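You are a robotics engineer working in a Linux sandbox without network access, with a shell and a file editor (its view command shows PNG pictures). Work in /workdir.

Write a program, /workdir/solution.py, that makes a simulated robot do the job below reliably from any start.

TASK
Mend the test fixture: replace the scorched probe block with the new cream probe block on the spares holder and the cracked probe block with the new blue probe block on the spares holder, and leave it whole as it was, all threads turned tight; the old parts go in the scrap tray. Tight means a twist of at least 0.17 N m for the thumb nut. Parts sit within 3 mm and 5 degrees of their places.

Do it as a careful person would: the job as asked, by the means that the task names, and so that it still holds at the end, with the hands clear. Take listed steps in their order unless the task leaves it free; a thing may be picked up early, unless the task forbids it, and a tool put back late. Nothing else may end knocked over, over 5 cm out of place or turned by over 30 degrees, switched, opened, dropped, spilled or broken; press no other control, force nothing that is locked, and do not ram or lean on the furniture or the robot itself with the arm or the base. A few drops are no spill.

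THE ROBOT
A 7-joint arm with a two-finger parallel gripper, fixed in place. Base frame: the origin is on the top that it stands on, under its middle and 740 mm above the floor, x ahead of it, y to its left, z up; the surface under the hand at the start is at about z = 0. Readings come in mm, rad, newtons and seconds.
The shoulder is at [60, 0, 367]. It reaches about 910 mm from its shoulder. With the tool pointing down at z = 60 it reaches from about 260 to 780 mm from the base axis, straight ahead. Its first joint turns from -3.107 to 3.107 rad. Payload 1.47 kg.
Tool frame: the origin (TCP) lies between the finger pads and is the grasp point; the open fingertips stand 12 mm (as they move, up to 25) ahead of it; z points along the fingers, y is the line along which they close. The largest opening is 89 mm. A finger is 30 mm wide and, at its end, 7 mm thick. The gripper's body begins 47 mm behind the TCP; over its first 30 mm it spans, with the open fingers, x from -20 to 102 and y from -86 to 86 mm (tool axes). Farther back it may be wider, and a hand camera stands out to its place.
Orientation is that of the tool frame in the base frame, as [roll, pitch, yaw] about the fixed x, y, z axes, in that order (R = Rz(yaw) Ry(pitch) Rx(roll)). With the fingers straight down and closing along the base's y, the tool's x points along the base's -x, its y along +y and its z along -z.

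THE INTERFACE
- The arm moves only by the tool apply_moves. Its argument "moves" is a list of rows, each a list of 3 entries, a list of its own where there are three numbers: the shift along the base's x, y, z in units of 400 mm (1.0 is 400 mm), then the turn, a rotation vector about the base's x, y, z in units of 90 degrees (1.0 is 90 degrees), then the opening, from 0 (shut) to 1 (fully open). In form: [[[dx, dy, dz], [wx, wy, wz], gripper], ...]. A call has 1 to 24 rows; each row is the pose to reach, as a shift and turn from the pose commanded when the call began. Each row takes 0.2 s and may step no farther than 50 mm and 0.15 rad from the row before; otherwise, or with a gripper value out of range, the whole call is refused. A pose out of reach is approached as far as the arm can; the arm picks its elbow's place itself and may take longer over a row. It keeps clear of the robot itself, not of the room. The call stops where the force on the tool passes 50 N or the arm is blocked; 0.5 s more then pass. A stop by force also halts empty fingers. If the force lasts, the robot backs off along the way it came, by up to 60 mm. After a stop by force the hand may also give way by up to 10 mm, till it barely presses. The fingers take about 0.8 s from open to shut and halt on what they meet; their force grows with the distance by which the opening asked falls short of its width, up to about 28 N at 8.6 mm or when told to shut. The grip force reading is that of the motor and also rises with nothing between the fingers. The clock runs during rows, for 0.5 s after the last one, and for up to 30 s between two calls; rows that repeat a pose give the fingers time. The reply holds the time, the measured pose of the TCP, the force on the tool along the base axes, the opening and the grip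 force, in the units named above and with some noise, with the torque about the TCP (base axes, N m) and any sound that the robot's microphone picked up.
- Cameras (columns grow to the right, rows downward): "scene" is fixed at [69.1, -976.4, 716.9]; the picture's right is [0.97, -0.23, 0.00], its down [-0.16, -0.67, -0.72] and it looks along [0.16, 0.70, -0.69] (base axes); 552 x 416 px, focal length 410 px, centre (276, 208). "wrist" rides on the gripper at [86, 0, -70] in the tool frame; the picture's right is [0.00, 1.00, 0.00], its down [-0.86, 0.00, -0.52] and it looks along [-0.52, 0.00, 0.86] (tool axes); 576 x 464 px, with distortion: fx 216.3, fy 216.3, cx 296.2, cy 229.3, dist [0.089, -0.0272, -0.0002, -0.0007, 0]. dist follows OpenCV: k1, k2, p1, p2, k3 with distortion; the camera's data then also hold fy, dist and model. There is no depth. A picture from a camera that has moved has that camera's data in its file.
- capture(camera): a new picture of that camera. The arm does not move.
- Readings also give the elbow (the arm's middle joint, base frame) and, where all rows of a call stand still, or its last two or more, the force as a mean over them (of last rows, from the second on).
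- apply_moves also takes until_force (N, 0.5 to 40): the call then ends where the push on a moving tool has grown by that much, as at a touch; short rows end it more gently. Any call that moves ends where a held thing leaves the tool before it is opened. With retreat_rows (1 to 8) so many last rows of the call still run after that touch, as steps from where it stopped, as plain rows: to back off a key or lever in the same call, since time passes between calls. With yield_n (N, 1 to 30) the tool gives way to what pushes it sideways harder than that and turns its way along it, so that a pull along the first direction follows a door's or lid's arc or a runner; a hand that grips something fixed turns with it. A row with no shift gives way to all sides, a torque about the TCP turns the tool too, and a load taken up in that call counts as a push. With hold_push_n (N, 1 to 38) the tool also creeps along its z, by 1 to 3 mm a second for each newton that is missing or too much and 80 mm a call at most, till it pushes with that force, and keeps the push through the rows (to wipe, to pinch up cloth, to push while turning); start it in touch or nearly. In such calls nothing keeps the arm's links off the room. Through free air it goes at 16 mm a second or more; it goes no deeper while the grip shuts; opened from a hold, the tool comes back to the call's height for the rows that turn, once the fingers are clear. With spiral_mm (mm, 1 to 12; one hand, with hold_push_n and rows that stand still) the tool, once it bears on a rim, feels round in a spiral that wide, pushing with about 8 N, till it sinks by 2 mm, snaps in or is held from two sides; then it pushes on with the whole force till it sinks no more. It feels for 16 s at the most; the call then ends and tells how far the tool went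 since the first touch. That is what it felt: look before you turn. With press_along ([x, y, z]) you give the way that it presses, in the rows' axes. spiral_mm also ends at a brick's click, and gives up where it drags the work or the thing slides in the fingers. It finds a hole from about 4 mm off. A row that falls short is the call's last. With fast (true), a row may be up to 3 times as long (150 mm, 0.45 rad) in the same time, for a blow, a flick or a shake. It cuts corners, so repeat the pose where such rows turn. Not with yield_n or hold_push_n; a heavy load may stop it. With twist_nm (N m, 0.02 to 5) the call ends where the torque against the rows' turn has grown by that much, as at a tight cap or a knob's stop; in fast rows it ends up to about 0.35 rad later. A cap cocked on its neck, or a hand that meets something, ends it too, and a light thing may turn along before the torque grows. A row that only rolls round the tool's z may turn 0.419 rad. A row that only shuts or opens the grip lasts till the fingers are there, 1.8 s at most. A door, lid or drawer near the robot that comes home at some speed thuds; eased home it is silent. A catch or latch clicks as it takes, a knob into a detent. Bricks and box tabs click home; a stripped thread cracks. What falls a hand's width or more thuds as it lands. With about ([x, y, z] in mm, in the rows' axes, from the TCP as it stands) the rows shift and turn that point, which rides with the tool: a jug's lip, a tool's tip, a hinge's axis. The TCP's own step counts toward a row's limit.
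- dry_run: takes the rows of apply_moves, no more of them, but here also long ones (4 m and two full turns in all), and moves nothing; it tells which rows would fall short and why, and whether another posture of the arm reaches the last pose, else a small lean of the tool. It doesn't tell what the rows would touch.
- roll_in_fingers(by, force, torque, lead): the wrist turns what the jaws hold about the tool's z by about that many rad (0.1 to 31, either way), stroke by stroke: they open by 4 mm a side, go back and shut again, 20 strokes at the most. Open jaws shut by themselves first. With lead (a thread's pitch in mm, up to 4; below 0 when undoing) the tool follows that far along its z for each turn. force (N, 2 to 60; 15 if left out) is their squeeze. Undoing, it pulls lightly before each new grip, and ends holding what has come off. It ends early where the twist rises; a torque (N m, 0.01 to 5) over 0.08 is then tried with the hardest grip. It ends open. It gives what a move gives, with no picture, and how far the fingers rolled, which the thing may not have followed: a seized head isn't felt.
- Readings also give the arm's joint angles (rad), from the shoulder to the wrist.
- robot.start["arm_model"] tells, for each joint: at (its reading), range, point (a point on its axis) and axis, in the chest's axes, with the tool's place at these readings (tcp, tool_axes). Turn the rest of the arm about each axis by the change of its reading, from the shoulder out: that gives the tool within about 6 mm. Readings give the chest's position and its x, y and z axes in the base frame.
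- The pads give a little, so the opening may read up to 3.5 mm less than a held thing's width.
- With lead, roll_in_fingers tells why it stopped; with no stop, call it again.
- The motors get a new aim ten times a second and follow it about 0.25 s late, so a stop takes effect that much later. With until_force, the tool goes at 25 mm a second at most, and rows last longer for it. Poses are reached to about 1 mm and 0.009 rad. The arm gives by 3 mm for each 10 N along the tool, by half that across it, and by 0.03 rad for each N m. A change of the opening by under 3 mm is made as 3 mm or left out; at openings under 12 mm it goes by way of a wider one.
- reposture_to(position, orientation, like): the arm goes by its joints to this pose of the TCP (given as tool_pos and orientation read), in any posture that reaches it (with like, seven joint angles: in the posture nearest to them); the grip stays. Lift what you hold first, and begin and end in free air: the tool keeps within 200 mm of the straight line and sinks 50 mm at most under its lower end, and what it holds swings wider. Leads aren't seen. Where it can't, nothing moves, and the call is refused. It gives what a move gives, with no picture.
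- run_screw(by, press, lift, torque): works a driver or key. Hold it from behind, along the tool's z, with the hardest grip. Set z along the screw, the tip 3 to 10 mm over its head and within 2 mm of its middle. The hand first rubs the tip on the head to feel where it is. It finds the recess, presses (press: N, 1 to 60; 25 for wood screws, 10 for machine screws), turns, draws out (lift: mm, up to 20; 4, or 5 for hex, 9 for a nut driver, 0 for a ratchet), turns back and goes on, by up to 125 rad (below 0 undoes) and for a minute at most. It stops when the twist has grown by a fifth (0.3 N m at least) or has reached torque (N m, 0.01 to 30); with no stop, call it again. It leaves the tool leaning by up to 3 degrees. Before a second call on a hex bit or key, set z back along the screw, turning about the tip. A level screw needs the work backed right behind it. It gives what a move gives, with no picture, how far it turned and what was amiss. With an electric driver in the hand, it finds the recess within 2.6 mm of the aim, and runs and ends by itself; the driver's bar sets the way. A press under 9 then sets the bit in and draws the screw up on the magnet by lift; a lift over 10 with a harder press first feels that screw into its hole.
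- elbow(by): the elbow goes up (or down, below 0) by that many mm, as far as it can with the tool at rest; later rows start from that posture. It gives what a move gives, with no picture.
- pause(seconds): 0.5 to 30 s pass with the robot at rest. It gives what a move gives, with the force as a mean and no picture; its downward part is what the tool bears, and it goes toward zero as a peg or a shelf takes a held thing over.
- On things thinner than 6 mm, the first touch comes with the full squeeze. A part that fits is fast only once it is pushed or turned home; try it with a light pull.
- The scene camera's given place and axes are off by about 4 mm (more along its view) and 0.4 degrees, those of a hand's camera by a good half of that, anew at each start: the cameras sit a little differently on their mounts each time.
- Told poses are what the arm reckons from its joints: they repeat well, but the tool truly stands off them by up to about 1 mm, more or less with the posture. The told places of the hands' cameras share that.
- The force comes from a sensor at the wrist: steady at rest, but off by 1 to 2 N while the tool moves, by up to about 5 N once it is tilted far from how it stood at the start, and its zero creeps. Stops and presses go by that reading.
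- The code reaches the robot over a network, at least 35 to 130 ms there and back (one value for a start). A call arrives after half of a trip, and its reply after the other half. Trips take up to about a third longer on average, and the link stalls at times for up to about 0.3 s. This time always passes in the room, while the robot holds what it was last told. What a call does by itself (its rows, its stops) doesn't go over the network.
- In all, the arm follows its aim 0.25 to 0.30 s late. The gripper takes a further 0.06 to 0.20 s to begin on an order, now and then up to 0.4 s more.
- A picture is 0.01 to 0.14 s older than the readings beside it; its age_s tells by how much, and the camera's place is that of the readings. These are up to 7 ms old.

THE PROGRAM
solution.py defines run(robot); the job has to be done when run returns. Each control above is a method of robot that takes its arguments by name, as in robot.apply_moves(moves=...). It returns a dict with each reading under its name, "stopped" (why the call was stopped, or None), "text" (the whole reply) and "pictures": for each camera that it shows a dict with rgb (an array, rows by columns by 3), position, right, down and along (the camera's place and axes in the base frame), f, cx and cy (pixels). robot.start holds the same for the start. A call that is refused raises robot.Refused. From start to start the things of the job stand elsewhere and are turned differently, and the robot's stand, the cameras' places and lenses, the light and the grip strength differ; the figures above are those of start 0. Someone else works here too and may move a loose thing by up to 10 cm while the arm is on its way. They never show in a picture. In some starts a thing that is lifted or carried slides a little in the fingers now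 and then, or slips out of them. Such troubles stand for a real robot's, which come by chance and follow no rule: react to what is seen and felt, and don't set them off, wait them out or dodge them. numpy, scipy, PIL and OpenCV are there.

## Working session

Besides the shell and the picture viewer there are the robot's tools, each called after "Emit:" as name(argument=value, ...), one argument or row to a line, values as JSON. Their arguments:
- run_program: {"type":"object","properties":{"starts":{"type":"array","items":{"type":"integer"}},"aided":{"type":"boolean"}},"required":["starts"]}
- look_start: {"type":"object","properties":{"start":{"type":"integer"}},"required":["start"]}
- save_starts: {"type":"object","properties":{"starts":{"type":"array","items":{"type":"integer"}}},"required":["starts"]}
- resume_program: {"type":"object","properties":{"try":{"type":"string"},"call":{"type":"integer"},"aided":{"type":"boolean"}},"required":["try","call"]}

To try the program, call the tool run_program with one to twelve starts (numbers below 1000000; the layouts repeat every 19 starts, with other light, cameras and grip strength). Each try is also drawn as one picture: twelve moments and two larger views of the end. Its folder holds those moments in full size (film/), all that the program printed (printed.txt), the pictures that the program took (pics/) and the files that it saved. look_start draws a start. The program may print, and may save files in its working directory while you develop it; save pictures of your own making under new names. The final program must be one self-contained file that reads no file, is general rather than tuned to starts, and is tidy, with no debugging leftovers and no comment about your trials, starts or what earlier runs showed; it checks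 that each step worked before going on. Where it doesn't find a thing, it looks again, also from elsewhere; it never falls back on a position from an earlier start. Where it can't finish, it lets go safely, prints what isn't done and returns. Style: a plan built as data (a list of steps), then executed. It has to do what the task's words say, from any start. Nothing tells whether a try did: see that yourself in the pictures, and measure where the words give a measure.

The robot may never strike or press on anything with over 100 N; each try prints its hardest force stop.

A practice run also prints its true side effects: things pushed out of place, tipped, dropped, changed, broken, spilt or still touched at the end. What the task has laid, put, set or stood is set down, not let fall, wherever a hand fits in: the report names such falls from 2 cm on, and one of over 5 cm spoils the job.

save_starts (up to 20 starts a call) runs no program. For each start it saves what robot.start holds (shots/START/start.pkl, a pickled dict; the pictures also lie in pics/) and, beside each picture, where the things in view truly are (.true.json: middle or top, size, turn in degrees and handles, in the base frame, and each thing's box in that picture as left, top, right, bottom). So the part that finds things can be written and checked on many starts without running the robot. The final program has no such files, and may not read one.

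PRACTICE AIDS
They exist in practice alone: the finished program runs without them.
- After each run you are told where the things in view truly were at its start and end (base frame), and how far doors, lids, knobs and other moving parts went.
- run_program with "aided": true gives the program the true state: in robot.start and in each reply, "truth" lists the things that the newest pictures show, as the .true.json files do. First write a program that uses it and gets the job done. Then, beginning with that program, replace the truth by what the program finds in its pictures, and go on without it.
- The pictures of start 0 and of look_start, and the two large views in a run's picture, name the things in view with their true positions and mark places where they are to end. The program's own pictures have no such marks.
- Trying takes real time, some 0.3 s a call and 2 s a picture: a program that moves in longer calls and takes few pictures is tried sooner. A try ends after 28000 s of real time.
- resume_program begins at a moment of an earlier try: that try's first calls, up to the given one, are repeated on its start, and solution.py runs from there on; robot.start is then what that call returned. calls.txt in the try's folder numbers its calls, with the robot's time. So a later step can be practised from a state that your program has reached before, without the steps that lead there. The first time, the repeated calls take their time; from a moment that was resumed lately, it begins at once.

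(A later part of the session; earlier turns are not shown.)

```bash
cd /workdir; cat src/d_vision.py src/e_finding.py
```

```text
# -------------------------------------------------------------------- vision

# Ranges of log(red/green), log(blue/green) and log brightness, each less that of the mat.
COLOURS = {"mat": ((-0.2, 0.06), (-0.12, 0.09), (-1.0, 0.6)),
           "cream": ((0.065, 0.3), (-0.4, 0.005), (-1.0, 1.0)),
           "scorched": ((0.065, 0.35), (-0.4, 0.015), (-1.9, 0.5)),
           "blue": ((-2.0, 0.02), (0.2, 2.0), (-2.0, 0.6)),
           "red": ((0.36, 3.0), (-0.08, 0.5), (-2.0, 0.6)),
           "orange": ((0.3, 1.5), (-3.0, -0.13), (-1.5, 0.6)),
           "paper": ((0.06, 0.3), (-0.2, 0.12), (-0.45, 1.0)),
           "pale": ((0.06, 0.25), (-0.02, 0.12), (-0.45, 1.0))}


def told_camera(picture):
    axes = np.array([picture["right"], picture["down"], picture["along"]], float).T
    return pose(picture["position"], Rotation.from_matrix(axes).as_matrix())


class View:
    """One picture and the pose it was taken from; the hand's own image is masked out."""

    def __init__(self, picture, camera, tool=None, opening=0):
        self.rgb = cv2.GaussianBlur(picture["rgb"].astype(np.float32), (0, 0), 0.6)
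        self.camera = camera
        self.focal = np.array([picture["f"], picture.get("fy", picture["f"])])
        self.centre = np.array([picture["cx"], picture["cy"]])
        self.dist = np.array(picture.get("dist", np.zeros(5)), float)
        self.open = np.ones(self.rgb.shape[:2], np.float32)
        if tool is not None:
            for prism in fingers(opening):
                self.mask_out(tool, prism)
            self.open[int(self.project(carry(tool, (30, 0, -49)))[1]):] = 0
        self.open = cv2.erode(self.open, np.ones((5, 5)), borderValue=0)
        logs = np.log(cv2.GaussianBlur(self.rgb, (0, 0), 0.6) + 4)
        tones = np.dstack([logs[..., 0] - logs[..., 1], logs[..., 2] - logs[..., 1], logs.mean(2)])
        red, blue, bright = cv2.split(tones)
        green = (red + blue < -0.12) & (red > -0.35) & (red < -0.03) & (blue > -0.22) & (bright > 4.2)
        green &= self.open > 0
        self.tones = tones - (np.median(tones[green], 0) if green.mean() > 0.02 else (-0.11, -0.07, 5.1))
        self.fields = {}

    def field(self, colour):
        """How much each pixel is of a colour, from 0 to 1."""
        if colour not in self.fields:
            low, high = np.array(COLOURS[colour]).T
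            inside = np.minimum(self.tones - low, high - self.tones) / (0.05, 0.04, 0.2)
            self.fields[colour] = np.clip(0.5 + inside.min(2), 0, 1).astype(np.float32) * self.open
        return self.fields[colour]

    def sample(self, colour, points, unseen=0.4):
        """How much the picture is of a colour at places in the room."""
        pixels = self.project(points)
        return self.read(self.field(colour), pixels) + unseen * (1 - self.read(self.open, pixels))

    def without(self, solids):
        """The same view with the images of some solids masked out."""
        view = copy.copy(self)
        view.open, view.fields = self.open.copy(), {}
        for T, prism in solids:
            view.mask_out(T, prism)
        return view

    def moved(self, by):
        """The same picture with the camera's pose corrected in its own frame."""
        view = copy.copy(self)
        view.camera = self.camera @ by
        return view

    def blobs(self, colour):
        """Middles and areas of the patches of a colour."""
        mask = (self.field(colour) > 0.6).astype(np.uint8)
        mask = cv2.morphologyEx(mask, cv2.MORPH_OPEN, np.ones((3, 3)))
        mask = cv2.morphologyEx(mask, cv2.MORPH_CLOSE, np.ones((3, 3)))
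        _, _, stats, middles = cv2.connectedComponentsWithStats(mask)
        return list(zip(middles[1:], stats[1:, cv2.CC_STAT_AREA]))

    def area_of(self, corners):
        return cv2.contourArea(cv2.convexHull(self.project(corners).astype(np.float32)))

    @property
    def eye(self):
        return self.camera[:3, 3]

    def project(self, points):
        local = carry(inv(self.camera), points)
        xy = local[..., :2] / np.maximum(local[..., 2:], 1e-3)
        x, y = xy[..., 0], xy[..., 1]
        k1, k2, p1, p2, k3 = self.dist
        r = np.minimum(x * x + y * y, 3.0)
        radial = 1 + r * (k1 + r * (k2 + r * k3))
        bent = np.stack([x * radial + 2 * p1 * x * y + p2 * (r + 2 * x * x),
                         y * radial + 2 * p2 * x * y + p1 * (r + 2 * y * y)], -1)
        return np.clip(bent * self.focal + self.centre, -3000, 3000)

    def ray(self, pixel):
        xy = cv2.undistortPoints(((np.array(pixel, float) - self.centre) / self.focal)[None, None],
                                 np.eye(3), self.dist)[0, 0]
        return self.camera[:3, :3] @ unit([*xy, 1])

    def point_at(self, pixel, height):
        ray = self.ray(pixel)
        return self.eye + ray * (height - self.eye[2]) / min(ray[2], -0.05)

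    def mask_out(self, T, prism):
        """Leave out the image of a solid, as far as it lies in front of the camera."""
        points = carry(T, prism.wire)
        local = carry(inv(self.camera), points)
        pixels = self.project(points[local[:, 2] > 0.3 * np.linalg.norm(local, axis=1)])
        if len(pixels):
            cv2.fillConvexPoly(self.open, cv2.convexHull(np.round(pixels * 16).astype(np.int32)), 0, shift=4)

    @staticmethod
    def read(image, pixels):
        """The image at fractional pixels, given as an array of any shape by 2."""
        flat_pixels = np.asarray(pixels, np.float32).reshape(-1, 2)
        grid = np.pad(flat_pixels, ((0, -len(flat_pixels) % 256 or 256), (0, 0))).reshape(-1, 256, 2)
        values = cv2.remap(image, grid, None, cv2.INTER_LINEAR)
        values = values.reshape(-1, *image.shape[2:])[:len(flat_pixels)]
        return values.reshape(np.shape(pixels)[:-1] + image.shape[2:])

    def match(self, shape, T, reach, field=None, hiders=()):
        """Find the shape's edges near where T puts them; with a field, its silhouette in that.

        Gives for each edge point its place, how it moves across the edge (px per mm),
        how far off the picture's edge is (px), and how clear that edge is (0 to 1).
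        """
        eye = carry(inv(T), self.eye)
        facing = np.einsum("nkj,nj->nk", shape.sides, eye - shape.points) > 0
        outline = facing[:, 0] != facing[:, 1]
        keep = outline if field is not None else np.where(shape.rounded, outline, facing.any(1))
        if len(shape.solids) > 1:
            for prism in shape.solids:
                keep = keep & ~prism.hides(shape.points, eye)
        points = carry(T, shape.seen_points(eye, outline))
        for place, prism in hiders:
            back = inv(place)
            keep = keep & ~prism.hides(carry(back, points), carry(back, self.eye), 0.7)
        pixels = self.project(points)
        keep = keep & (self.read(self.open, pixels) > 0.99)
        points, pixels = points[keep], pixels[keep]
        rates = (self.project(points[:, None] + 0.1 * np.eye(3)) - pixels[:, None]) / 0.1
        tangent = np.einsum("nj,njk->nk", shape.directions[keep] @ T[:3, :3].T, rates)
        across = tangent[:, ::-1] * (1, -1) / np.linalg.norm(tangent + 1e-9, axis=1)[:, None]
        slope = np.einsum("njk,nk->nj", rates, across)
        outward = np.where((shape.sides[keep].sum(1) @ T[:3, :3].T * slope).sum(1) < 0, -1, 1)
        across, slope = across * outward[:, None], slope * outward[:, None]

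        steps = np.arange(-reach - 1, reach + 1.01, 0.5)
        line = pixels[:, None] + across[:, None] * steps[:, None]
        if field is None:
            colours = self.read(self.rgb, line)
            strength = (np.linalg.norm(colours[:, 2:] - colours[:, :-2], axis=2)
                        / (4 + 0.06 * colours[:, 1:-1].mean(2)))
        else:
            values = self.read(field, line)
            strength = (values[:, :-2] - values[:, 2:]) / 0.15
        left, middle, right = strength[:, :-2], strength[:, 1:-1], strength[:, 2:]
        peaks = (middle >= left) & (middle > right) & (self.read(self.open, line[:, 2:-2]) > 0)
        merit = np.sqrt(np.maximum(middle, 0)) * peaks * np.exp(-(steps[2:-2] / reach) ** 2)
        rows, best = np.arange(len(points)), merit.argmax(1)
        a, b, c = left[rows, best], middle[rows, best], right[rows, best]
        offset = steps[2:-2][best] + 0.25 * (a - c) / np.minimum(a - 2 * b + c, -1e-6)
        clear = np.clip((b - 0.25) / 0.75, 0, 1) * (merit[rows, best] > 0)
        return points, slope, np.where(clear > 0, offset, 0), clear


FREE = np.array([30, 30, 30, 0.5, 0.5, 0.5])
LYING = np.array([30, 30, 1e-3, 1e-5, 1e-5, 0.5])
ON_STUD = np.array([0.1, 0.1, 10, 1e-3, 1e-3, 1e-3])
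GRIPPED = np.array([0.3, 0.2, 0.3, 0.003, 0.005, 0.003])
SLIDING = np.array([3, 0.3, 3, 0.003, 0.1, 0.003])


def adjust(J, offset, clear, reach, freedom, moved):
    """The robust least-squares step onto the found edges, and the share that then agrees."""
    step = np.zeros(len(freedom))
    for _ in range(3):
        weights = clear / (1 + ((offset - J @ step) / max(0.4, reach / 3)) ** 2) ** 2
        step = np.linalg.solve(J.T * weights @ J + np.diag(freedom ** -2.0),
                               J.T * weights @ offset - moved / freedom ** 2)
    return step, float(np.mean(clear * np.exp(-(offset - J @ step) ** 2 / 1.5)))


def fit(shape, T, views, reaches, freedom=FREE, colour=None, hiders=(), axes=np.eye(3)):
    """Refine a pose by the edges (or the silhouette in a colour) in several views.

    Freedom says how far T may be off along and about the axes.
    Returns the pose and the share of the edges that agree with it.
    """
    moved = np.zeros(6)
    for reach in reaches:
        found = [view.match(shape, T, reach, colour and view.field(colour), hiders) for view in views]
        points, slope, offset, clear = map(np.concatenate, zip(*found))
        if len(points) < 8:
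            return T, 0.0
        J = np.c_[slope @ axes, np.cross(points - T[:3, 3], slope) @ axes]
        step, share = adjust(J, offset, clear, reach, freedom, moved)
        T, moved = shifted(turned(T, axes @ step[3:]), axes @ step[:3]), moved + step
    return T, share


def calibrate(parts, F, views):
    """Fit the fixture's pose and the error of the wrist camera's mount together.

    Parts are (shape, pose in the fixture). Returns both and the share of agreeing edges.
    """
    freedom, mount = np.r_[LYING, 2.5, 2.5, 2.5, 0.006, 0.006, 0.006], np.eye(4)
    for reach in (10, 8, 6, 4, 3, 2, 2, 1.5, 1.5):
        found = []
        for view, (shape, place) in itertools.product([view.moved(mount) for view in views], parts):
            hiders = [solid for other, at in parts if other is not shape for solid in other.at(F @ at)]
            points, slope, offset, clear = view.match(shape, F @ place, reach, hiders=hiders)
            columns = []
            for frame, sign in ((F, 1), (view.camera, -1)):
                local, along = carry(inv(frame), points), sign * slope @ frame[:3, :3]
                columns += [along, np.cross(local, along)]
            found.append((np.hstack(columns), offset, clear))
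        J, offset, clear = map(np.concatenate, zip(*found))
        moved = np.r_[np.zeros(6), mount[:3, 3], turn_between(np.eye(4), mount)]
        step, share = adjust(J, offset, clear, reach, freedom, moved)
        F, mount = F @ pose(step[:3], step[3:6]), mount @ pose(step[6:9], step[9:])
    return F, mount, share


# ------------------------------------------------------------ finding things

def coverage(shape, poses, views, colour):
    """For each pose, how much of the shape would lie on its colour."""
    poses = np.asarray(poses)
    points = shape.probes @ poses[:, :3, :3].transpose(0, 2, 1) + poses[:, None, :3, 3]
    return np.mean([view.sample(colour, points).mean(1) for view in views], 0)


def pose_grid(T, xs, ys, yaws):
    """Copies of T, turned about the vertical and shifted along the table."""
    shifts = np.zeros((len(xs) * len(ys), 4, 4))
    shifts[:, :2, 3] = list(itertools.product(xs, ys))
    return np.concatenate([turned(T, UP * yaw) + shifts for yaw in yaws])


def spots_of(shape, colour, view, height):
    """Places at a height where the view shows a patch of the shape's colour and size."""
    spots = [(view.point_at(pixel, height), area) for pixel, area in view.blobs(colour)]
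    return [spot for spot, area in spots
            if norm(spot[:2]) < 950 and 0.2 < area / view.area_of(shape.corners + spot) < 2.2]


def closed_fixture():
    return ([(DECK, np.eye(4)), (PLATE.shape, flat(0, 0, PLATE.seat))]
            + [(NUT.shape, flat(x, 0, NUT.seat)) for x in STUDS])


def find_fixture(view):
    """The closed fixture's rough pose, either way round: two nuts with the plate between."""
    strip = [(x, y, PLATE_TOP) for x in (-85, -40, 0, 40, 85) for y in (-12, 0, 12)]
    around = [(x, y, 0) for x in (-100, -50, 0, 50, 100) for y in (-130, -90, 90, 130)]
    best, found = 0.5, None
    for a, b in itertools.combinations(spots_of(NUT.shape, "red", view, NUT.seat), 2):
        F = flat(*(a + b)[:2] / 2, 0, np.arctan2(*(b - a)[1::-1]))
        score = np.sqrt(view.sample("paper", carry(F, strip)).mean()
                        * view.sample("mat", carry(F, around)).mean())
        if abs(norm(b - a) - 2 * STUDS[1]) < 14 and score > best:
            best, found = score, F
    return found


def tab_colours(F, views):
    """The colour of the tab in front of each pocket, or "none"."""
    colours = []
    for x in POCKETS:
        tab = carry(F, [(x + dx, TAB_Y, DECK_TOP) for dx in (-5, 0, 5)])
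        shares = {colour: max(view.sample(colour, tab, unseen=0).mean() for view in views) for colour in BLOCKS}
        shares["none"] = 0.6
        colours.append(max(shares, key=shares.get))
    return colours


def find_leaflet(views, F):
    """The pose of the leaflet's front edge on either side of the fixture, or None."""
    poses = np.concatenate([F @ side @ pose_grid(np.eye(4), range(-240, 241, 24), range(70, 340, 16),
                                                 np.arange(-0.56, 0.57, 0.08)) for side in turns(2, 2)])
    scores = coverage(LEAFLET_FACE, poses, views, "paper")
    poses = poses[np.argsort(-scores)[:300]]
    front = np.array([(x, -20, 0) for x in range(-200, 201, 40)])
    scores = np.sort(-scores)[:300] - 0.3 * np.array(
        [np.mean([view.sample("mat", carry(T, front)) for view in views]) for T in poses])
    T, share = max((fit(LEAFLET_FACE, T, views, (16, 10, 6, 4, 4), LYING, "paper")
                    for T in poses[np.argsort(scores)[:20:5]]), key=lambda result: result[1])
    return T if share > 0.2 else None


def refit_tray(T, views):
    return fit(TRAY, T, views, (24, 16, 10, 6, 4, 3), LYING, "orange")


def find_tray(views, spots=()):
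    """The tray's pose, either way round, near an orange patch or one of the spots; or None."""
    spots = spots_of(TRAY, "orange", views[-1], 18) + list(spots)
    if not spots:
        return None
    steps, yaws = range(-48, 49, 8), np.arange(18) * np.pi / 18
    poses = np.concatenate([pose_grid(flat(*spot[:2]), steps, steps, yaws) for spot in spots])
    T = poses[coverage(TRAY, poses, views, "orange").argmax()]
    T, share = max((refit_tray(T @ turn, views) for turn in turns(2, 8)[:4]), key=lambda result: result[1])
    return T if share > 0.3 else None


def refit_held(shape, T, tool, view):
    """The pose of a held part: near T, unless a slide or turn in the fingers fits far better."""
    axes = tool[:3, :3]
    kept = fit(shape, T, [view], (3, 2, 1.5), GRIPPED, axes=axes)
    if kept[1] > 0.8:
        return kept
    seeds = [shifted(turned(T, turn * axes[:, 1]), axes @ (x, 0, z))
             for x, z, turn in itertools.product((0, -5, 5), (0, 4, 8), (0, -0.2, 0.2))]
    slid = max((fit(shape, seed, [view], (5, 4, 3, 2, 1.5), SLIDING, axes=axes) for seed in seeds),
               key=lambda result: result[1])
    return slid if slid[1] > kept[1] + 0.15 else kept


def red_marks(T, views):
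    """How much of a block's top is marked red, in square mm."""
    top = carry(T, list(itertools.product(range(-10, 11), range(-21, 22), [11])))
    return max(view.sample("red", top, unseen=0).sum() for view in views)


def pin_evidence(kind, T, views, hiders):
    """Above zero where the picture is busy at the pins' places, below where it is plain."""
    pins, evidence = carry(T, kind.pins), []
    for view in views:
        seen = view.read(view.open, view.project(pins)) > 0.99
        for place, prism in kind.shape.at(T) + list(hiders):
            seen &= ~prism.hides(carry(inv(place), pins), carry(inv(place), view.eye))
        patch = view.read(view.rgb, view.project(pins)[:, None] + circle(1.8, sides=8))
        evidence += list(seen * (np.minimum(np.linalg.norm(patch.std(1), axis=1) / 14, 1) - 0.5))
    return np.mean(evidence) if evidence else 0.0


class Search:
    """Looks for the pose of a part that may lie in any way, in a few views of it."""

    def __init__(self, kind, colour, views, look_alikes, things, chance):
        self.kind, self.colour, self.views, self.things, self.chance = kind, colour, views, things, chance
        self.masked = [view.without(look_alikes) for view in views]

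    def best_covering(self, poses, count):
        return poses[np.argsort(-coverage(self.kind.shape, poses, self.masked, self.colour))[:count]]

    def lying_at(self, spot, ground):
        """For each way of lying on the ground, the likeliest pose near a spot."""
        steps, yaws = np.linspace(-0.5, 0.5, 9) * self.kind.size, np.arange(24) * np.pi / 12
        return [self.best_covering(pose_grid(self.kind.resting(lie, *spot[:2], ground), steps, steps, yaws), 1)[0]
                for lie in self.kind.lies]

    def sunk(self, T, points):
        """A penalty for points of the part that would be deep in other things."""
        return max(0, -3 - clearance(carry(T, points), self.things + [TABLE])) / 20

    def refined(self, seed, freedom=FREE / 3):
        """(score, share of agreeing edges, pose) for the best fit near a seed."""
        shape = self.kind.shape
        T = fit(shape, seed, self.masked, (10, 7, 5, 3), freedom, self.colour, self.things)[0]
        T, share = fit(shape, T, self.views, (4, 3, 2, 2), freedom, hiders=self.things)
        return share + 0.5 * coverage(shape, [T], self.masked, self.colour)[0] - self.sunk(T, shape.skin), share, T

    def outline(self, seeds):
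        """The best fit from the seeds; while it is poor, the better ones are jostled and fitted again."""
        results = [self.refined(seed, freedom) for seed in seeds for freedom in (LYING, FREE / 3)]
        results.sort(key=lambda result: -result[0])
        spread = np.repeat((6, 12 / self.kind.size), 3)
        for _ in range(4):
            if results[0][1] > 0.8:
                break
            for _, _, T in results[:4]:
                jostled = np.array([shifted(turned(T, step[3:]), step[:3])
                                    for step in spread * self.chance.normal(size=(150, 6))])
                results += map(self.refined, self.best_covering(jostled, 5))
            results.sort(key=lambda result: -result[0])
        return results[0][2]

    def settled(self, T):
        """The pose laid flat on the mat if it nearly is so."""
        axis = T[:3, np.abs(T[2, :3]).argmax()]
        level = self.kind.resting(turned(T, swing(axis * np.sign(axis[2]), UP)), 0, 0)
        if np.abs(carry(level, self.kind.shape.corners) - carry(T, self.kind.shape.corners)).max() > 2.5:
            return T
        return fit(self.kind.shape, level, self.views, (3, 2, 1.5), LYING, hiders=self.things)[0]

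    def result(self, seeds):
        """The pose, the share of edges that agree, and its lead over poses that look alike."""
        kind, T, rated = self.kind, self.outline(seeds), []
        for twin in kind.twins:
            other, share = fit(kind.shape, T @ twin, self.views, (3, 2, 1.5, 1.5), FREE / 6, hiders=self.things)
            pins = pin_evidence(kind, other, self.views, self.things)
            rated.append((share + 0.3 * pins - self.sunk(other, kind.skin), share, other))
        rated.sort(key=lambda result: -result[0])
        score, share, T = rated[0]
        keyed = tilt_of(T) < 0.8 and len(kind.pins)
        rivals = [rival for rival, _, other in rated[1:] if keyed or other[:3, 2] @ T[:3, 2] < 0.7]
        return self.settled(T), share, score - max(rivals, default=0)
```

```bash
cd /workdir; cat src/f_bench.py; cat dev/t17.py dev/base.py dev/ed.py dev/mkres.py dev/drop.py dev/sum.sh
```

```text
# ----------------------------------------------------------------- the bench

CLUTTER_TOP = 50
CELL = 5
CELLS = np.stack(np.meshgrid(*[np.arange(-900, 901, CELL)] * 2, [0], indexing="ij"), -1)[:, :, 0]


def backed(tool, distance):
    return tool @ pose((0, 0, -distance))


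class Part:
    """A movable part: where it was last seen, and where it belongs in the fixture."""

    def __init__(self, kind, colour, home=None):
        self.kind, self.colour = kind, colour
        self.pose = self.home = home
        self.lost = home is None
        self.damaged = False

    def solids(self):
        return [] if self.lost else [(self.pose, prism) for prism in self.kind.solids]


class Bench:
    """What is known of the bench, and safe ways to move and look over it."""

    def __init__(self, robot):
        self.robot, self.arm = robot, Arm(robot)
        pictures = robot.start["pictures"]
        self.scene_camera = told_camera(pictures["scene"])
        self.mount = inv(self.arm.tool) @ told_camera(pictures["wrist"])
        self.fixture = self.leaflet = self.tray = None
        self.parts = {}
        self.held = self.in_hand = None
        self.bare = np.zeros(CELLS.shape[:2], bool)
        self.room = np.zeros(CELLS.shape[:2], np.float32)
        self.chance = np.random.default_rng(0)
        self.variety = 0.0

    def look(self, camera="wrist"):
        picture = self.robot.capture(camera=camera)["pictures"][camera]
        if camera == "scene":
            return View(picture, self.scene_camera)
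        return View(picture, self.arm.tool @ self.mount, self.arm.tool, self.arm.width)

    def varied(self, costs):
        """The costs' order; after a trouble it is stirred, so that another way is tried."""
        return np.argsort(np.asarray(costs) + self.variety * self.chance.random(len(costs)))

    def enough(self, share, wanted):
        """Whether a fit is good enough; after many troubles somewhat less will do."""
        return share > wanted * (1 - 0.06 * self.variety)

    def other_parts(self, without):
        return [solid for part in self.parts.values() if part not in (without, self.held)
                for solid in part.solids()]

    def things(self, without=None):
        """Everything known to stand on the bench, as (pose, prism)."""
        things = STAND + self.other_parts(without)
        for T, prisms in ((self.fixture, FIXTURE), (self.leaflet, [LEAFLET]), (self.tray, TRAY_WALLS)):
            things += [] if T is None else [(T, prism) for prism in prisms]
        return things

    def obstacles(self, without=None):
        """The things, the table, and all that lies behind the leaflet."""
        if self.leaflet is None:
            return self.things(without) + [TABLE]
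        far = max(carry(inv(self.fixture) @ self.leaflet, LEAFLET.corners)[:, 1], key=abs)
        wall = (self.fixture, box(-2000, 2000, far, 9 * far, 0, 2000))
        return self.things(without) + [TABLE, wall]

    def over_fixture(self, point):
        return bool(np.all(np.abs(carry(inv(self.fixture), point)[:2]) < (136, 56)))

    def map_room(self):
        """Look with both cameras where the mat is bare; what they cannot see stays as last seen."""
        views = [self.look("scene"), self.look()]
        for view in (views[0].without(self.things() + self.arm.links()), views[1].without(self.things())):
            self.bare &= view.read(view.open, view.project(CELLS)) < 0.9
        for view in views:
            self.bare |= view.sample("mat", CELLS, unseen=0) > 0.4
        taken = cv2.morphologyEx((~self.bare).astype(np.uint8), cv2.MORPH_OPEN, np.ones((3, 3)))
        for T, prism in self.things():
            cells = (carry(T, prism.corners)[:, 1::-1] - CELLS[0, 0, 0]) / CELL
            cv2.fillConvexPoly(taken, cv2.convexHull(np.round(cells).astype(np.int32)), 1)
        self.room = CELL * cv2.distanceTransform(1 - taken, cv2.DIST_L2, 5)
        return views

    def room_at(self, points):
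        return View.read(self.room, (np.asarray(points)[..., 1::-1] - CELLS[0, 0, 0]) / CELL)

    def moving_skin(self):
        """The hand and what it holds, in the tool's frame."""
        points = np.r_[finger_skin(max(self.arm.opening, self.arm.width)), HAND_BODY_SKIN]
        return np.r_[points, carry(self.in_hand, self.held.kind.skin)] if self.held else points

    def path_to(self, goal):
        """The legs of a clear path: up, over and down, no higher than is needed."""
        points, obstacles = self.moving_skin(), self.obstacles()

        def clear(poses):
            return clearance(np.concatenate([carry(T, points) for T in poses]), obstacles)

        def lowest(T):
            return carry(T, points)[:, 2].min()

        def raised(T, height, way):
            toward_shoulder = unit([*(SHOULDER - T[:2, 3]), 0])
            ways = UP, T[:3, 2] / T[2, 2], UP + 0.5 * toward_shoulder
            return shifted(T, ways[way] * max(0, height - lowest(T)))

        start = self.arm.aim
        ends = min(clear([start]), clear([goal])) - 1
        for need, way, height, inward in itertools.product(
                (10, 3), range(3), (55, 92, 130, 200, 300), (0, 100, 220)):
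            legs = self.arm.legs_through([(raised(start, height, way), 0),
                                          (raised(goal, height, way), inward), (goal, 0)])
            if (legs and min(map(lowest, legs[1])) > CLUTTER_TOP and clear(legs[1]) > need
                    and clear(legs[0] + legs[2]) > min(need, ends)):
                return legs
        return None

    def take_path(self, legs):
        self.arm.go(legs[0] + legs[0][-1:] + legs[1])
        self.straighten_arm()
        self.arm.go(legs[2])

    def straighten_arm(self):
        """Untwist the upper arm where there is room for that; else only raise the elbow."""
        arm, here = self.arm, self.arm.aim
        for rise in (30, 90, 150) if abs(arm.joints[2]) > 0.5 else ():
            goal = shifted(here, rise * UP)
            joints = arm.joints_for(goal)
            if joints is None or abs(joints[6]) > 2.95:
                break
            swept = np.concatenate([carry(arm.chain(q)[0], self.moving_skin())
                                    for q in np.linspace(arm.joints, joints, 16)[1:]])
            if swept[:, 2].min() > CLUTTER_TOP and clearance(swept, self.obstacles()) > 20:
                try:
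                    arm.call("reposture_to", position=goal[:3, 3].tolist(), like=joints.tolist(),
                             orientation=Rotation.from_matrix(goal[:3, :3]).as_euler("xyz").tolist())
                except self.robot.Refused:
                    break
                return arm.move(here)
        arm.raise_elbow()

    def travel(self, goal):
        legs = self.path_to(goal)
        if legs is None:
            raise Trouble("there is no clear way")
        self.take_path(legs)

    def go_to_first(self, poses, costs):
        """Go to the cheapest of the poses that the hand can get to with room to spare."""
        points, obstacles = self.moving_skin(), self.obstacles()
        for k in self.varied(costs):
            body = carry(poses[k], points)
            if body[:, 2].min() > CLUTTER_TOP and clearance(body, obstacles) > 11 and self.arm.reaches(poses[k]):
                legs = self.path_to(poses[k])
                if legs:
                    return self.take_path(legs)
        raise Trouble("there is no place to look from")

    def look_at(self, spot, distance, unlike=(), part=None, heading=None, aside=35):
        """A wrist picture of a spot about so far ahead of the TCP, from a new direction."""
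        if not self.held:
            self.arm.opening = FULL_OPENING
        bearing, now = bearing_of(spot), split_hand_pose(self.arm.aim)[0]
        inward = np.array([-np.sin(bearing), np.cos(bearing), 0])
        poses, costs = [], []
        for turn, lean, shift, farther in itertools.product(
                np.arange(12) * np.pi / 6, (0, 0.3, -0.3, 0.55, -0.55), (0, -25, 35), (0, 25, 60, 130)):
            wanted = now if heading is None else heading
            T = hand_pose((0, 0, 0), wanted + turn, lean * inward)
            poses.append(shifted(T, spot - carry(T, (aside + shift, 0, distance + farther))))
            roll = abs(wrap(bearing - wanted - turn - np.pi))
            costs.append(abs(wrap(turn)) * (0.15 if heading is None else 1.5) + 0.4 * max(roll - 2, 0)
                         + 1.5 * abs(lean) + abs(shift) / 150 + farther / 70)
        eyes = np.array([carry(T, WRIST_CAMERA) for T in poses])
        costs = np.array(costs) + np.maximum(300 - np.linalg.norm(np.array(poses)[:, :2, 3], axis=1), 0) / 100
        for view in unlike:
            cosines = (eyes - spot) @ unit(view.eye - spot) / np.linalg.norm(eyes - spot, axis=1)
            costs += 5 * np.maximum(0.6 - np.arccos(np.clip(cosines, -1, 1)), 0)
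        for T, prism in self.things(part):
            for point in spot + np.c_[circle(14, sides=4), np.zeros(4)]:
                costs += 0.5 * prism.hides(carry(inv(T), eyes), carry(inv(T), point))
        self.go_to_first(poses, costs)
        return self.look()

    def look_alikes(self, part):
        """The known solids that a picture might take for the part."""
        tabs = [(self.fixture, marking(x, TAB_Y, 13, 7, DECK_TOP)) for x in POCKETS]
        others = [solid for other in self.parts.values() if other is not part and other.kind is part.kind
                  for solid in other.solids()]
        return tabs + others + [(self.leaflet, LEAFLET)]

    def sightings(self, part, view):
        """(spot, height of what it would lie on) for the patches that could be the part."""
        view, middle = view.without(self.look_alikes(part)), -part.kind.lowest(np.eye(4))
        return [(spot, ground) for ground in (0, 12, DECK_TOP, 48, PLATE_TOP)
                for spot in spots_of(part.kind.shape, part.colour, view, ground + middle)
                if self.over_fixture(spot) == (ground >= DECK_TOP)
                and clearance(spot[None], STAND + [(self.leaflet, LEAFLET)]) > 5
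                and norm(spot - self.fixture[:3, 3]) < 600]

    def inspect(self, part, spot):
        """Look at a spot from several sides till the part's pose there is beyond doubt."""
        views, guesses, misses = [], [], 0
        for _ in range(7):
            view = self.look_at(spot, 35 + 0.8 * part.kind.size, views[-3:], part)
            seen = sorted(self.sightings(part, view), key=lambda sight: norm(sight[0] - spot))
            if not seen or norm(seen[0][0] - spot) > 150:
                misses += 1
                if misses == 2:
                    return False
            elif norm(seen[0][0] - spot) > 30 + part.kind.size / 2:
                spot, views, guesses = seen[0][0], [], []
                continue
            elif views:
                search = Search(part.kind, part.colour, views[-3:] + [view], self.look_alikes(part),
                                self.things(part), self.chance)
                T, share, lead = search.result(guesses + [seed for sight in seen if norm(sight[0] - seen[0][0]) < 45
                                                          for seed in search.lying_at(*sight)])
                if self.enough(share, 0.6) and (lead > 0.06 or part.damaged):
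                    if part.kind is NUT:  # it is round, so one of its grips can be made level
                        T = T @ flat(0, 0, 0, np.arctan2(T[2, 1], T[2, 0]))
                    last = T if part.pose is None else part.pose
                    part.pose, part.lost = nearest(T, part.kind.spins, last), False
                    return True
                spot, guesses = seen[0][0], guesses + [T]
            views.append(view)
        return False

    def find(self, part):
        """Find a part: where it was last, else wherever a wider look shows its like."""
        part.lost = True
        near = self.fixture[:3, 3] if part.pose is None else part.pose[:3, 3]
        if part.pose is not None and self.inspect(part, near):
            return
        tried = []
        for x, y in ((None, None), (-200, -120), (-150, 100), (150, -120), (150, 100)):
            self.look_at(near * (1, 1, 0) if x is None else carry(self.fixture, (x, y, 0)), 280)
            seen = [sight for view in self.map_room() for sight in self.sightings(part, view)]
            for spot, ground in sorted(seen, key=lambda sight: norm(sight[0] - near) + 5 * sight[1]):
                if all(norm(spot - old) > 45 for old in tried):
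                    tried.append(spot)
                    if self.inspect(part, spot):
                        return
        raise Trouble("the part is nowhere to be seen")

    def stays(self, part, view, freedom=LYING):
        """Whether a view shows a resting part where it is thought to be; that pose is then refined."""
        T, share = fit(part.kind.shape, part.pose, [view], (5, 4, 3, 2, 1.5), freedom,
                       hiders=self.things(part))
        if not self.enough(share, 0.45) or gap(T, part.pose) > 4:
            return False
        part.pose = T
        return True

    def confirm(self, part, view, freedom=LYING):
        if not self.stays(part, view, freedom):
            part.lost = True
            raise Trouble("the part is not where it was expected")


exec(open('/workdir/dev/base.py').read())
def mapped(run,N):
    bare=None
    for n in range(1,N):
        v=R(run,n)
        if v.dist.any(): continue
        v2=R(run,n+1)
        j,_=JOB(run,n)
        if bare is not None: j.bare=bare
        it=iter([v,v2]); j.look=lambda c='wrist': next(it)
        j.map_room(); bare=j.bare; last=[v,v2]
    j,_=JOB(run,N); j.bare=bare; it=iter(last*99); j.look=lambda c='wrist': next(it); j.map_room()
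    return j
if __name__=='__main__':
  j=mapped('015_start18',50)
  p=j.parts['new cream block']; j.arm.opening=34; st=j.stages(p); print([s[0][0][:3,3] for s in st]); pl=Planner(j,p)
  for n in (1,2):
    for s in st:
      t=time.time(); print(n,pl.route(None,[(inv(j.in_hand),44,0)],[(p.home,0)],False,s,n) is not None,time.time()-t)
import glob,pickle,sys,time,json
for _f in sorted(glob.glob('/workdir/src/*.py')): exec(compile(open(_f).read(),_f,'exec'))
np.set_printoptions(suppress=True,linewidth=170,precision=2)
DS=sorted(glob.glob('/workdir/runs/01[12]_start*'))
def L(d,n): return pickle.load(open(f'{d}/{n}.pkl','rb'))
def V(r,mount=np.eye(4)):
    if 'dist' not in r['pic']: return View(r['pic'],told_camera(r['pic']))
    return View(r['pic'],told_camera(r['pic'])@mount,r['tool'],r['width'])
HAND_VIEW=[box(-30,30,-45,45,-60,-52)]
def truthF(d):
    for n in ('fix1','fix0','over0'):
        for t in L(d,n)['truth']:
            if t['name']=='guide plate': return flat(*t['centre'][:2],0,np.radians(t['yaw']))
def draw(view,items,scale=2,reach=2,crop=None,hiders=()):
    im=cv2.resize((view.rgb*(0.6+0.4*view.open[...,None]))[...,::-1].clip(0,255).astype(np.uint8),None,fx=scale,fy=scale,interpolation=cv2.INTER_CUBIC)
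    for sh,T in items:
        P,s,o,c=view.match(sh,T,reach,hiders=hiders)
        for uv,oo,cc in zip(view.project(P),o,c):
            cv2.circle(im,tuple(np.round(((uv+0.5)*scale-0.5)*16).astype(int)),16,(0,255,0) if cc>0.3 and abs(oo)<0.7 else (0,0,255),-1,cv2.LINE_AA,4)
    if crop is not None: im=im[crop[1]*scale:crop[3]*scale,crop[0]*scale:crop[2]*scale]
    return im
def grid(ims,cols,out):
    h=max(i.shape[0] for i in ims); w=max(i.shape[1] for i in ims); W=np.zeros((-(-len(ims)//cols)*h,cols*w,3),np.uint8)
    for k,i in enumerate(ims): W[k//cols*h:k//cols*h+i.shape[0],k%cols*w:k%cols*w+i.shape[1]]=i
    cv2.imwrite(out,W)
def classes(v):
    col=dict(mat=(0,120,0),cream=(0,255,255),blue=(255,80,0),red=(0,0,255),orange=(0,128,255),pale=(200,200,200))
    im=np.zeros(v.rgb.shape,np.float32)
    for k in ('mat','pale','blue','red','orange','cream'): f=v.field(k)[...,None]; im=im*(1-f)+f*np.array(col[k])
    return im.astype(np.uint8)
def S(i,cam='scene'): return pickle.load(open(f'/workdir/shots/{i}/start.pkl','rb'))['pictures'][cam]
def ST(i): return json.load(open(f'/workdir/shots/{i}/pics/000_scene.true.json'))['things']

def OLD(f,mount=np.eye(4)):
    d=pickle.load(open(f,'rb')); a=d['arm']; p=list(d['pictures'].values())[0]
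    T=pose(a['tool_pos'],Rotation.from_euler('xyz',a['orientation']).as_matrix())
    v=View(p,told_camera(p)@mount,T,a['gripper_width']); v.tool=T; return v
def calib(d):
    vs=[V(L(d,f'fix{k}')) for k in range(4)]
    return calibrate(closed_fixture(),truthF(d),vs)[:2]
def zoom(view,T,items,half=45,scale=3,hiders=()):
    c=np.round(view.project(T[:3,3])).astype(int); c=np.clip(c,half,np.array(view.rgb.shape[1::-1])-half)
    return draw(view,items,scale,crop=(c[0]-half,c[1]-half,c[0]+half,c[1]+half),hiders=hiders)
def R(run,n):
    d=pickle.load(open(glob.glob(f'/workdir/runs/{run}/v{n:03d}.pkl')[0],'rb')); p=dict(d['pic'],rgb=cv2.imdecode(d['png'],1))
    v=View(p,d['camera'] if 'camera' in d else told_camera(p)@d['mount'],*((d['tool'],d['width']) if 'dist' in p else ())); v.__dict__.update({k:d[k] for k in d if k not in('png','pic')}); v.raw=p['rgb']; return v
def kind_of(name,colour): return NUT if colour=='red' else PLATE if colour=='pale' else BLOCKS['blue' if colour=='blue' else 'cream']
class FakeRobot:
    class Refused(Exception): pass
    def __init__(s,i): s.start=pickle.load(open(f'/workdir/shots/{i%19}/start.pkl','rb'))
def JOB(run,n,start=None):
    v=R(run,n); start=int(glob.glob(f'/workdir/runs/{run}')[0].split('start')[1]) if start is None else start
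    j=Job(FakeRobot(start)); j.fixture,j.leaflet,j.tray=v.fixture,v.leaflet,v.tray
    for k,(T,h,lost,c) in v.parts.items():
        p=Part(kind_of(k,c),c,h); p.pose=T; p.lost=lost; j.parts[k]=p
        if k in v.held: j.held=p; j.in_hand=v.in_hand
    j.arm.aim=v.tool; j.arm.opening=v.width; q=j.arm.joints_for(v.tool)
    j.arm.reading=dict(j.arm.reading,tool_pos=v.tool[:3,3],orientation=Rotation.from_matrix(v.tool[:3,:3]).as_euler('xyz'),gripper_width=v.width); j.arm.reading['joint angles']=getattr(v,'joints',q); j.room[:]=200
    return j,v
def hand_skin(o): return np.r_[finger_skin(o), HAND_BODY_SKIN]
def sub(f,a,b,n=1):
    f='/workdir/'+f; s=open(f).read(); assert s.count(a)>=1,(f,a); s=s.replace(a,b) if n==0 else s.replace(a,b,n); open(f,'w').write(s)
def between(f,a,b,new):
    f='/workdir/'+f; s=open(f).read(); i=s.index(a); j=s.index(b,i) if b else len(s); open(f,'w').write(s[:i]+new+s[j:])
A,B,C,D,E,F,G,H=['src/'+x+'.py' for x in 'a_geometry b_parts c_arm d_vision e_finding f_bench g_handling h_job'.split()]
# mkres.py RUN N "step title part" [lost names]: writes dev/res.py, which restores what the job knew at picture N
exec(open('/workdir/dev/base.py').read())
run,N,step=sys.argv[1],int(sys.argv[2]),sys.argv[3]
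v=R(run,N); n=N
while R(run,n).dist.any(): n-=1
m=N
while not R(run,m).dist.any(): m-=1
w=R(run,m); tl=lambda T: None if T is None else np.round(T,6).tolist()
st=dict(fixture=tl(v.fixture),leaflet=tl(v.leaflet),tray=tl(v.tray),scene_camera=tl(R(run,n).camera),mount=tl(inv(w.tool)@w.camera))
parts={k:(tl(T),tl(h),lost or k in sys.argv[4:],c) for k,(T,h,lost,c) in v.parts.items()}
open('/workdir/dev/res.py','w').write(f'''

def _restore(self):
    _job[0] = self
    for k, T in {st!r}.items(): setattr(self, k, np.array(T))
    for k, (T, h, lost, c) in {parts!r}.items():
        p = Part(NUT if c == 'red' else PLATE if c == 'pale' else BLOCKS['blue' if c == 'blue' else 'cream'], c, h and np.array(h))
        p.pose, p.lost, p.damaged = T and np.array(T), lost, k in ('scorched block', 'cracked block'); self.parts[k] = p
    self.map_room()
PLAN = [("restore", _restore)] + PLAN[[{step!r} in e[0] for e in PLAN].index(True):]
def _quiet(*a, **k):
    if k: return _print(*a, **k)
    if not str(a[0]).startswith(('Done', 'Trouble')): _print(*a)
    P(*a)
print = _quiet
_run3 = run
def run(robot):
    robot.start['pictures'] = dict(scene=robot.capture(camera='scene')['pictures']['scene'], wrist=robot.capture(camera='wrist')['pictures']['wrist'])
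    robot.start.setdefault('arm_model', {FakeRobot(int(run.split('start')[1])).start['arm_model']!r})
    _run3(robot)
''')


# ---- development: let parts go at random moments, to exercise the recovery
_drop = dict(rng=None, n={})
_follow = Arm.follow
_SALT = 0
def _dropping(s, poses, **k):
    j = _job[0]
    if _drop['rng'] is None: _drop['rng'] = np.random.default_rng(_SALT + int(abs(s.robot.start['pictures']['scene']['rgb'].astype(int).sum())))
    rng = _drop['rng']
    if j is not None and j.held and gap(s.aim, poses[-1]) > 8:
        name = [n for n, p in j.parts.items() if p is j.held][0]
        if _drop['n'].get(name, 0) < 1 and rng.random() < (0.3 if 'nut' in name else 0.22) * (1 if len(poses) > 4 and not k else 0.25):
            _drop['n'][name] = 1
            m = int(rng.integers(len(poses))) + 1
            r = _follow(s, poses[:m], **k)
            o = s.opening; s.opening = s.width + 5
            _follow(s, [s.aim] * 3); s.opening = o; _follow(s, [s.aim] * 4); s.resync()
            P('DROP', name, 'at', D(s.tool @ j.in_hand), 'w', s.width)
            return 'stopped: the held thing left the tool'
    return _follow(s, poses, **k)
Arm.follow = _dropping
def _quiet(*a, **k):
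    if k: return _print(*a, **k)
    if not str(a[0]).startswith(('Done', 'Trouble')): _print(*a)
    P(*a)
print = _quiet
#!/bin/bash
# sum.sh NNN : drops, finds and troubles of all starts of a run
for r in /workdir/runs/$1_*; do echo "== $(basename $r)"; grep "DROP\|Trouble\|Not done\|Traceback\|Error" $r/trace.txt | grep -v "left the tool$" | sed 's/Trouble (\([a-z]* \)the /(\1/; s/^\[[0-9]* /[/; s/; the commanded pose.*//' | cut -c1-${2:-125} | uniq -c -f1 | sed 's/^ *1 //; s/^ *//'; done
```

```bash
cd /workdir; grep -n "DROP\|Trouble\|look\b" runs/035_start68/trace.txt | sed -n 1,60p | cut -c1-170; ls runs/035_start68 | head -80 | tr '\n' ' '; cat dev/show.py; cat dev/trace.py
```

```text
2:[0 p2] Done: look over the bench
80:[511 p33] DROP plate at [ 15.8 -80.9  96.3] yaw -0.1 tilt 0.1 w 39.7
81:[511 p33] Trouble (lay the guide plate aside): a move did not arrive: stopped: the held thing left the tool
91:[526 p39] Trouble (lay the guide plate aside): no grip suits the part
98:[533 p43] Trouble (lay the guide plate aside): no grip suits the part
113:[562 p51] Trouble (lay the guide plate aside): no grip suits the part
120:[566 p55] Trouble (lay the guide plate aside): no grip suits the part
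127:[570 p59] Trouble (lay the guide plate aside): no grip suits the part
134:[575 p63] Trouble (lay the guide plate aside): no grip suits the part
141:[580 p67] Trouble (lay the guide plate aside): no grip suits the part
148:[585 p71] Trouble (lay the guide plate aside): no grip suits the part
155:[590 p75] Trouble (lay the guide plate aside): no grip suits the part
162:[595 p79] Trouble (lay the guide plate aside): no grip suits the part
169:[600 p83] Trouble (lay the guide plate aside): no grip suits the part
calls.txt film film.png pics printed.txt solution.py trace.txt v001.pkl v002.pkl v003.pkl v004.pkl v005.pkl v006.pkl v007.pkl v008.pkl v009.pkl v010.pkl v011.pkl v012.pkl v013.pkl v014.pkl v015.pkl v016.pkl v017.pkl v018.pkl v019.pkl v020.pkl v021.pkl v022.pkl v023.pkl v024.pkl v025.pkl v026.pkl v027.pkl v028.pkl v029.pkl v030.pkl v031.pkl v032.pkl v033.pkl v034.pkl v035.pkl v036.pkl v037.pkl v038.pkl v039.pkl v040.pkl v041.pkl v042.pkl v043.pkl v044.pkl v045.pkl v046.pkl v047.pkl v048.pkl v049.pkl v050.pkl v051.pkl v052.pkl v053.pkl v054.pkl v055.pkl v056.pkl v057.pkl v058.pkl v059.pkl v060.pkl v061.pkl v062.pkl v063.pkl v064.pkl v065.pkl v066.pkl v067.pkl v068.pkl v069.pkl v070.pkl v071.pkl v072.pkl v073.pkl # show.py run n1 n2 ... : pictures with the believed parts drawn (z = zoom on held part)
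exec(open('/workdir/dev/base.py').read())
ims=[]; ns=[a for a in sys.argv[2:] if a!='z']
for n in ns:
    v=R(sys.argv[1],int(n)); items=[(kind_of(k,c).shape,(v.tool@v.in_hand if k in v.held else T)) for k,(T,h,lost,c) in v.parts.items() if T is not None]
    if 'z' in sys.argv: im=draw(v,[i for i,k in zip(items,[k for k in v.parts if v.parts[k][0] is not None]) if k in v.held or not v.held],4,crop=(236,230,356,345))
    else: im=cv2.resize(draw(v,items,1),None,fx=0.82,fy=0.82,interpolation=cv2.INTER_AREA) if len(ns)>6 else draw(v,items,1)
    cv2.putText(im,n,(5,20),0,0.6,(255,0,255),2); ims.append(im)
grid(ims,4 if len(ns)>6 or 'z' in sys.argv else 3,'/workdir/pics/a.png')


# ---- development tracing (never part of the final program)
import pickle, time, traceback
np.set_printoptions(suppress=True, precision=1, linewidth=200)
_n = [0]; _job = [None]; _log = open('trace.txt', 'w')
def P(*a):
    j = _job[0]; print(f"[{j.arm.reading['clock']:.0f} p{_n[0]}]" if j else '', *a, file=_log, flush=True)
_print = print
def _both(*a, **k):
    _print(*a, **k) if (k or not str(a[0]).startswith('Done')) else None
    if not k: P(*a)
print = _both
def D(T):
    j = _job[0]
    if j.fixture is not None: T = inv(j.fixture) @ T
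    return f"{T[:3,3]} yaw {np.degrees(yaw_of(T)):.1f} tilt {np.degrees(tilt_of(T)):.1f}"
class _Spy:
    def __init__(s, r): s.r = r
    def __getattr__(s, k): return getattr(s.r, k)
    def capture(s, **k):
        s.last = s.r.capture(**k); return s.last
_look0 = Bench.look
def _look(self, camera="wrist"):
    _job[0] = self; v = _look0(self, camera)
    r = self.robot.last; picture = r["pictures"][camera]; _n[0] += 1; self.truth = r.get('truth')
    meta = {k: x for k, x in picture.items() if k != 'rgb'}
    pickle.dump(dict(png=cv2.imencode('.png', picture['rgb'])[1], pic=meta, tool=self.arm.tool, width=self.arm.width, camera=v.camera, truth=self.truth, joints=self.arm.reading['joint angles'],
                     fixture=self.fixture, leaflet=self.leaflet, tray=self.tray, in_hand=self.in_hand,
                     held=[k for k, p in self.parts.items() if p is self.held],
                     parts={k: (p.pose, p.home, p.lost, p.colour) for k, p in self.parts.items()}), open(f'v{_n[0]:03d}.pkl', 'wb'))
    return v
Bench.look = _look
def _wrap(owner, name, show):
    f = owner[name] if isinstance(owner, dict) else getattr(owner, name)
    def g(*a, **k):
        t = time.process_time(); r = f(*a, **k); m = show(r, *a, **k)
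        if m: P(name, m, f'({time.process_time()-t:.1f}s)' if time.process_time()-t > 1.5 else '')
        return r
    owner.__setitem__(name, g) if isinstance(owner, dict) else setattr(owner, name, g)
_G = globals()
_wrap(Search, 'result', lambda r, s, seeds: f"{s.colour} n{len(s.views)} s{len(seeds)} {D(r[0])} share {r[1]:.2f} lead {r[2]:.2f}")
_wrap(_G, 'calibrate', lambda r, *a: f"{r[0][:2,3]} {np.degrees(yaw_of(r[0])):.2f} {r[1][:3,3]} share {r[2]:.2f}")
_wrap(_G, 'find_tray', lambda r, *a: 'None' if r is None else D(r))
_wrap(_G, 'refit_tray', lambda r, T, v: f'{D(r[0])} share {r[1]:.2f} n{len(v)}' if T is _job[0].tray else '')
_wrap(_G, 'refit_held', lambda r, s, T, tool, v: f"d {(inv(tool)@r[0]-inv(tool)@T)[:3,3]} {np.degrees(turn_between(inv(tool)@T, inv(tool)@r[0]))} share {r[1]:.2f} kept {_kept[0]:.2f} at {D(r[0])}")
_fit = fit
def fit(*a, **k):
    r = _fit(*a, **k)
    if len(a) == 5 and 'hiders' in k and a[3] == (5, 4, 3, 2, 1.5): P('confirm', D(r[0]), 'd', (r[0] - a[1])[:3, 3], f'share {r[1]:.2f}')
    if len(a) == 5 and a[4] is GRIPPED: _kept[0] = r[1]
    return r
_kept = [0]
_wrap(Arm, 'feel', lambda r, s, g, f, sl, **k: f"{r} short {(s.tool-g)[:3,3]} F {s.reading['contact_force']} M {s.reading['moment']} {(s.reading['stopped'] or '')[:50]}")
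_wrap(Arm, 'call', lambda r, s, c, **k: f"{c} {k.get('by', '')} z {s.tool[2,3]:.1f} w {s.width} j {s.reading['joint angles']} {r['stopped']} { {x: r[x] for x in r if 'roll' in x} }")
_wrap(Arm, 'follow', lambda r, s, p, **k: f"{k} {r} at {D(s.tool)} w {s.width}" if (r and 'until_force' not in k) else '')
_wrap(Arm, 'set_opening', lambda r, s, o: f"{o:.1f} -> {s.width}")
_wrap(Planner, 'route', lambda r, s, st, g, t, sq, sg, n: f"stops {n} " + (f"w {r[0][1]} grasp {r[0][0][:3,3]} to {D(r[1])}" if r else 'None') if (not sg or n) and (r or n != 1 and n != 2) else '')
_run = run
_init = Bench.__init__
def _init2(s, r): _init(s, r); _job[0] = s
Bench.__init__ = _init2
def run(robot):
    try: _run(_Spy(robot))
    except Exception: print(traceback.format_exc())
    _print('clock', _job[0].arm.reading['clock'], 'pictures', _n[0])
```

```bash
cd /workdir; sed -n 76,100p runs/035_start68/trace.txt | cut -c1-170; python dev/show.py 035_start68 34 35 36 37 38 39
```

```text
[504 p32] set_opening 40.0 -> 49.9 
[506 p32] feel True short [-0.5 -0.7 -0.3] F [-0.6, -1.1, -3.0] M [0.15, -0.09, -0.01]  
[506 p33] refit_held d [ 0.1 -0.  -0.1] [ 0.  0. -0.] share 0.80 kept 0.80 at [-1.1  0.1 85.9] yaw -0.1 tilt 0.1 
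[506 p33] route stops 0 w 50 grasp [-0.1  0.  20.8] to [   9.8 -228.1    4. ] yaw -0.0 tilt 0.0 
[511 p33] DROP plate at [ 15.8 -80.9  96.3] yaw -0.1 tilt 0.1 w 39.7
[511 p33] Trouble (lay the guide plate aside): a move did not arrive: stopped: the held thing left the tool
[512 p33] call pause  z 117.1 w 39.7 j [0.302, 0.428, 0.215, 2.164, -0.168, 0.562, -0.141] None {} 
[514 p33] set_opening 49.7 -> 49.6 
[517 p33] call pause  z 147.3 w 49.6 j [0.288, 0.358, 0.234, 2.159, -0.138, 0.637, -0.162] None {} 
[526 p35] result pale n2 s2 [ 10.6 -91.8   4. ] yaw 179.6 tilt 0.0 share 0.78 lead 0.78 (4.6s)
[526 p37] route stops 0 None 
[526 p39] route stops 3 None 
[526 p39] route stops 3 None 
[526 p39] route stops 3 None 
[526 p39] route stops 3 None 
[526 p39] Trouble (lay the guide plate aside): no grip suits the part
[533 p39] call pause  z 144.4 w 88.3 j [-0.052, 0.229, 0.422, 2.529, -0.419, 0.117, -1.593] None {} 
[533 p41] route stops 0 None 
[533 p43] route stops 3 None 
[533 p43] route stops 3 None 
[533 p43] route stops 3 None 
[533 p43] route stops 3 None 
[533 p43] Trouble (lay the guide plate aside): no grip suits the part
[536 p43] call pause  z 144.4 w 88.3 j [-0.052, 0.229, 0.422, 2.529, -0.419, 0.117, -1.593] None {} 
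[536 p45] route stops 0 None 
```

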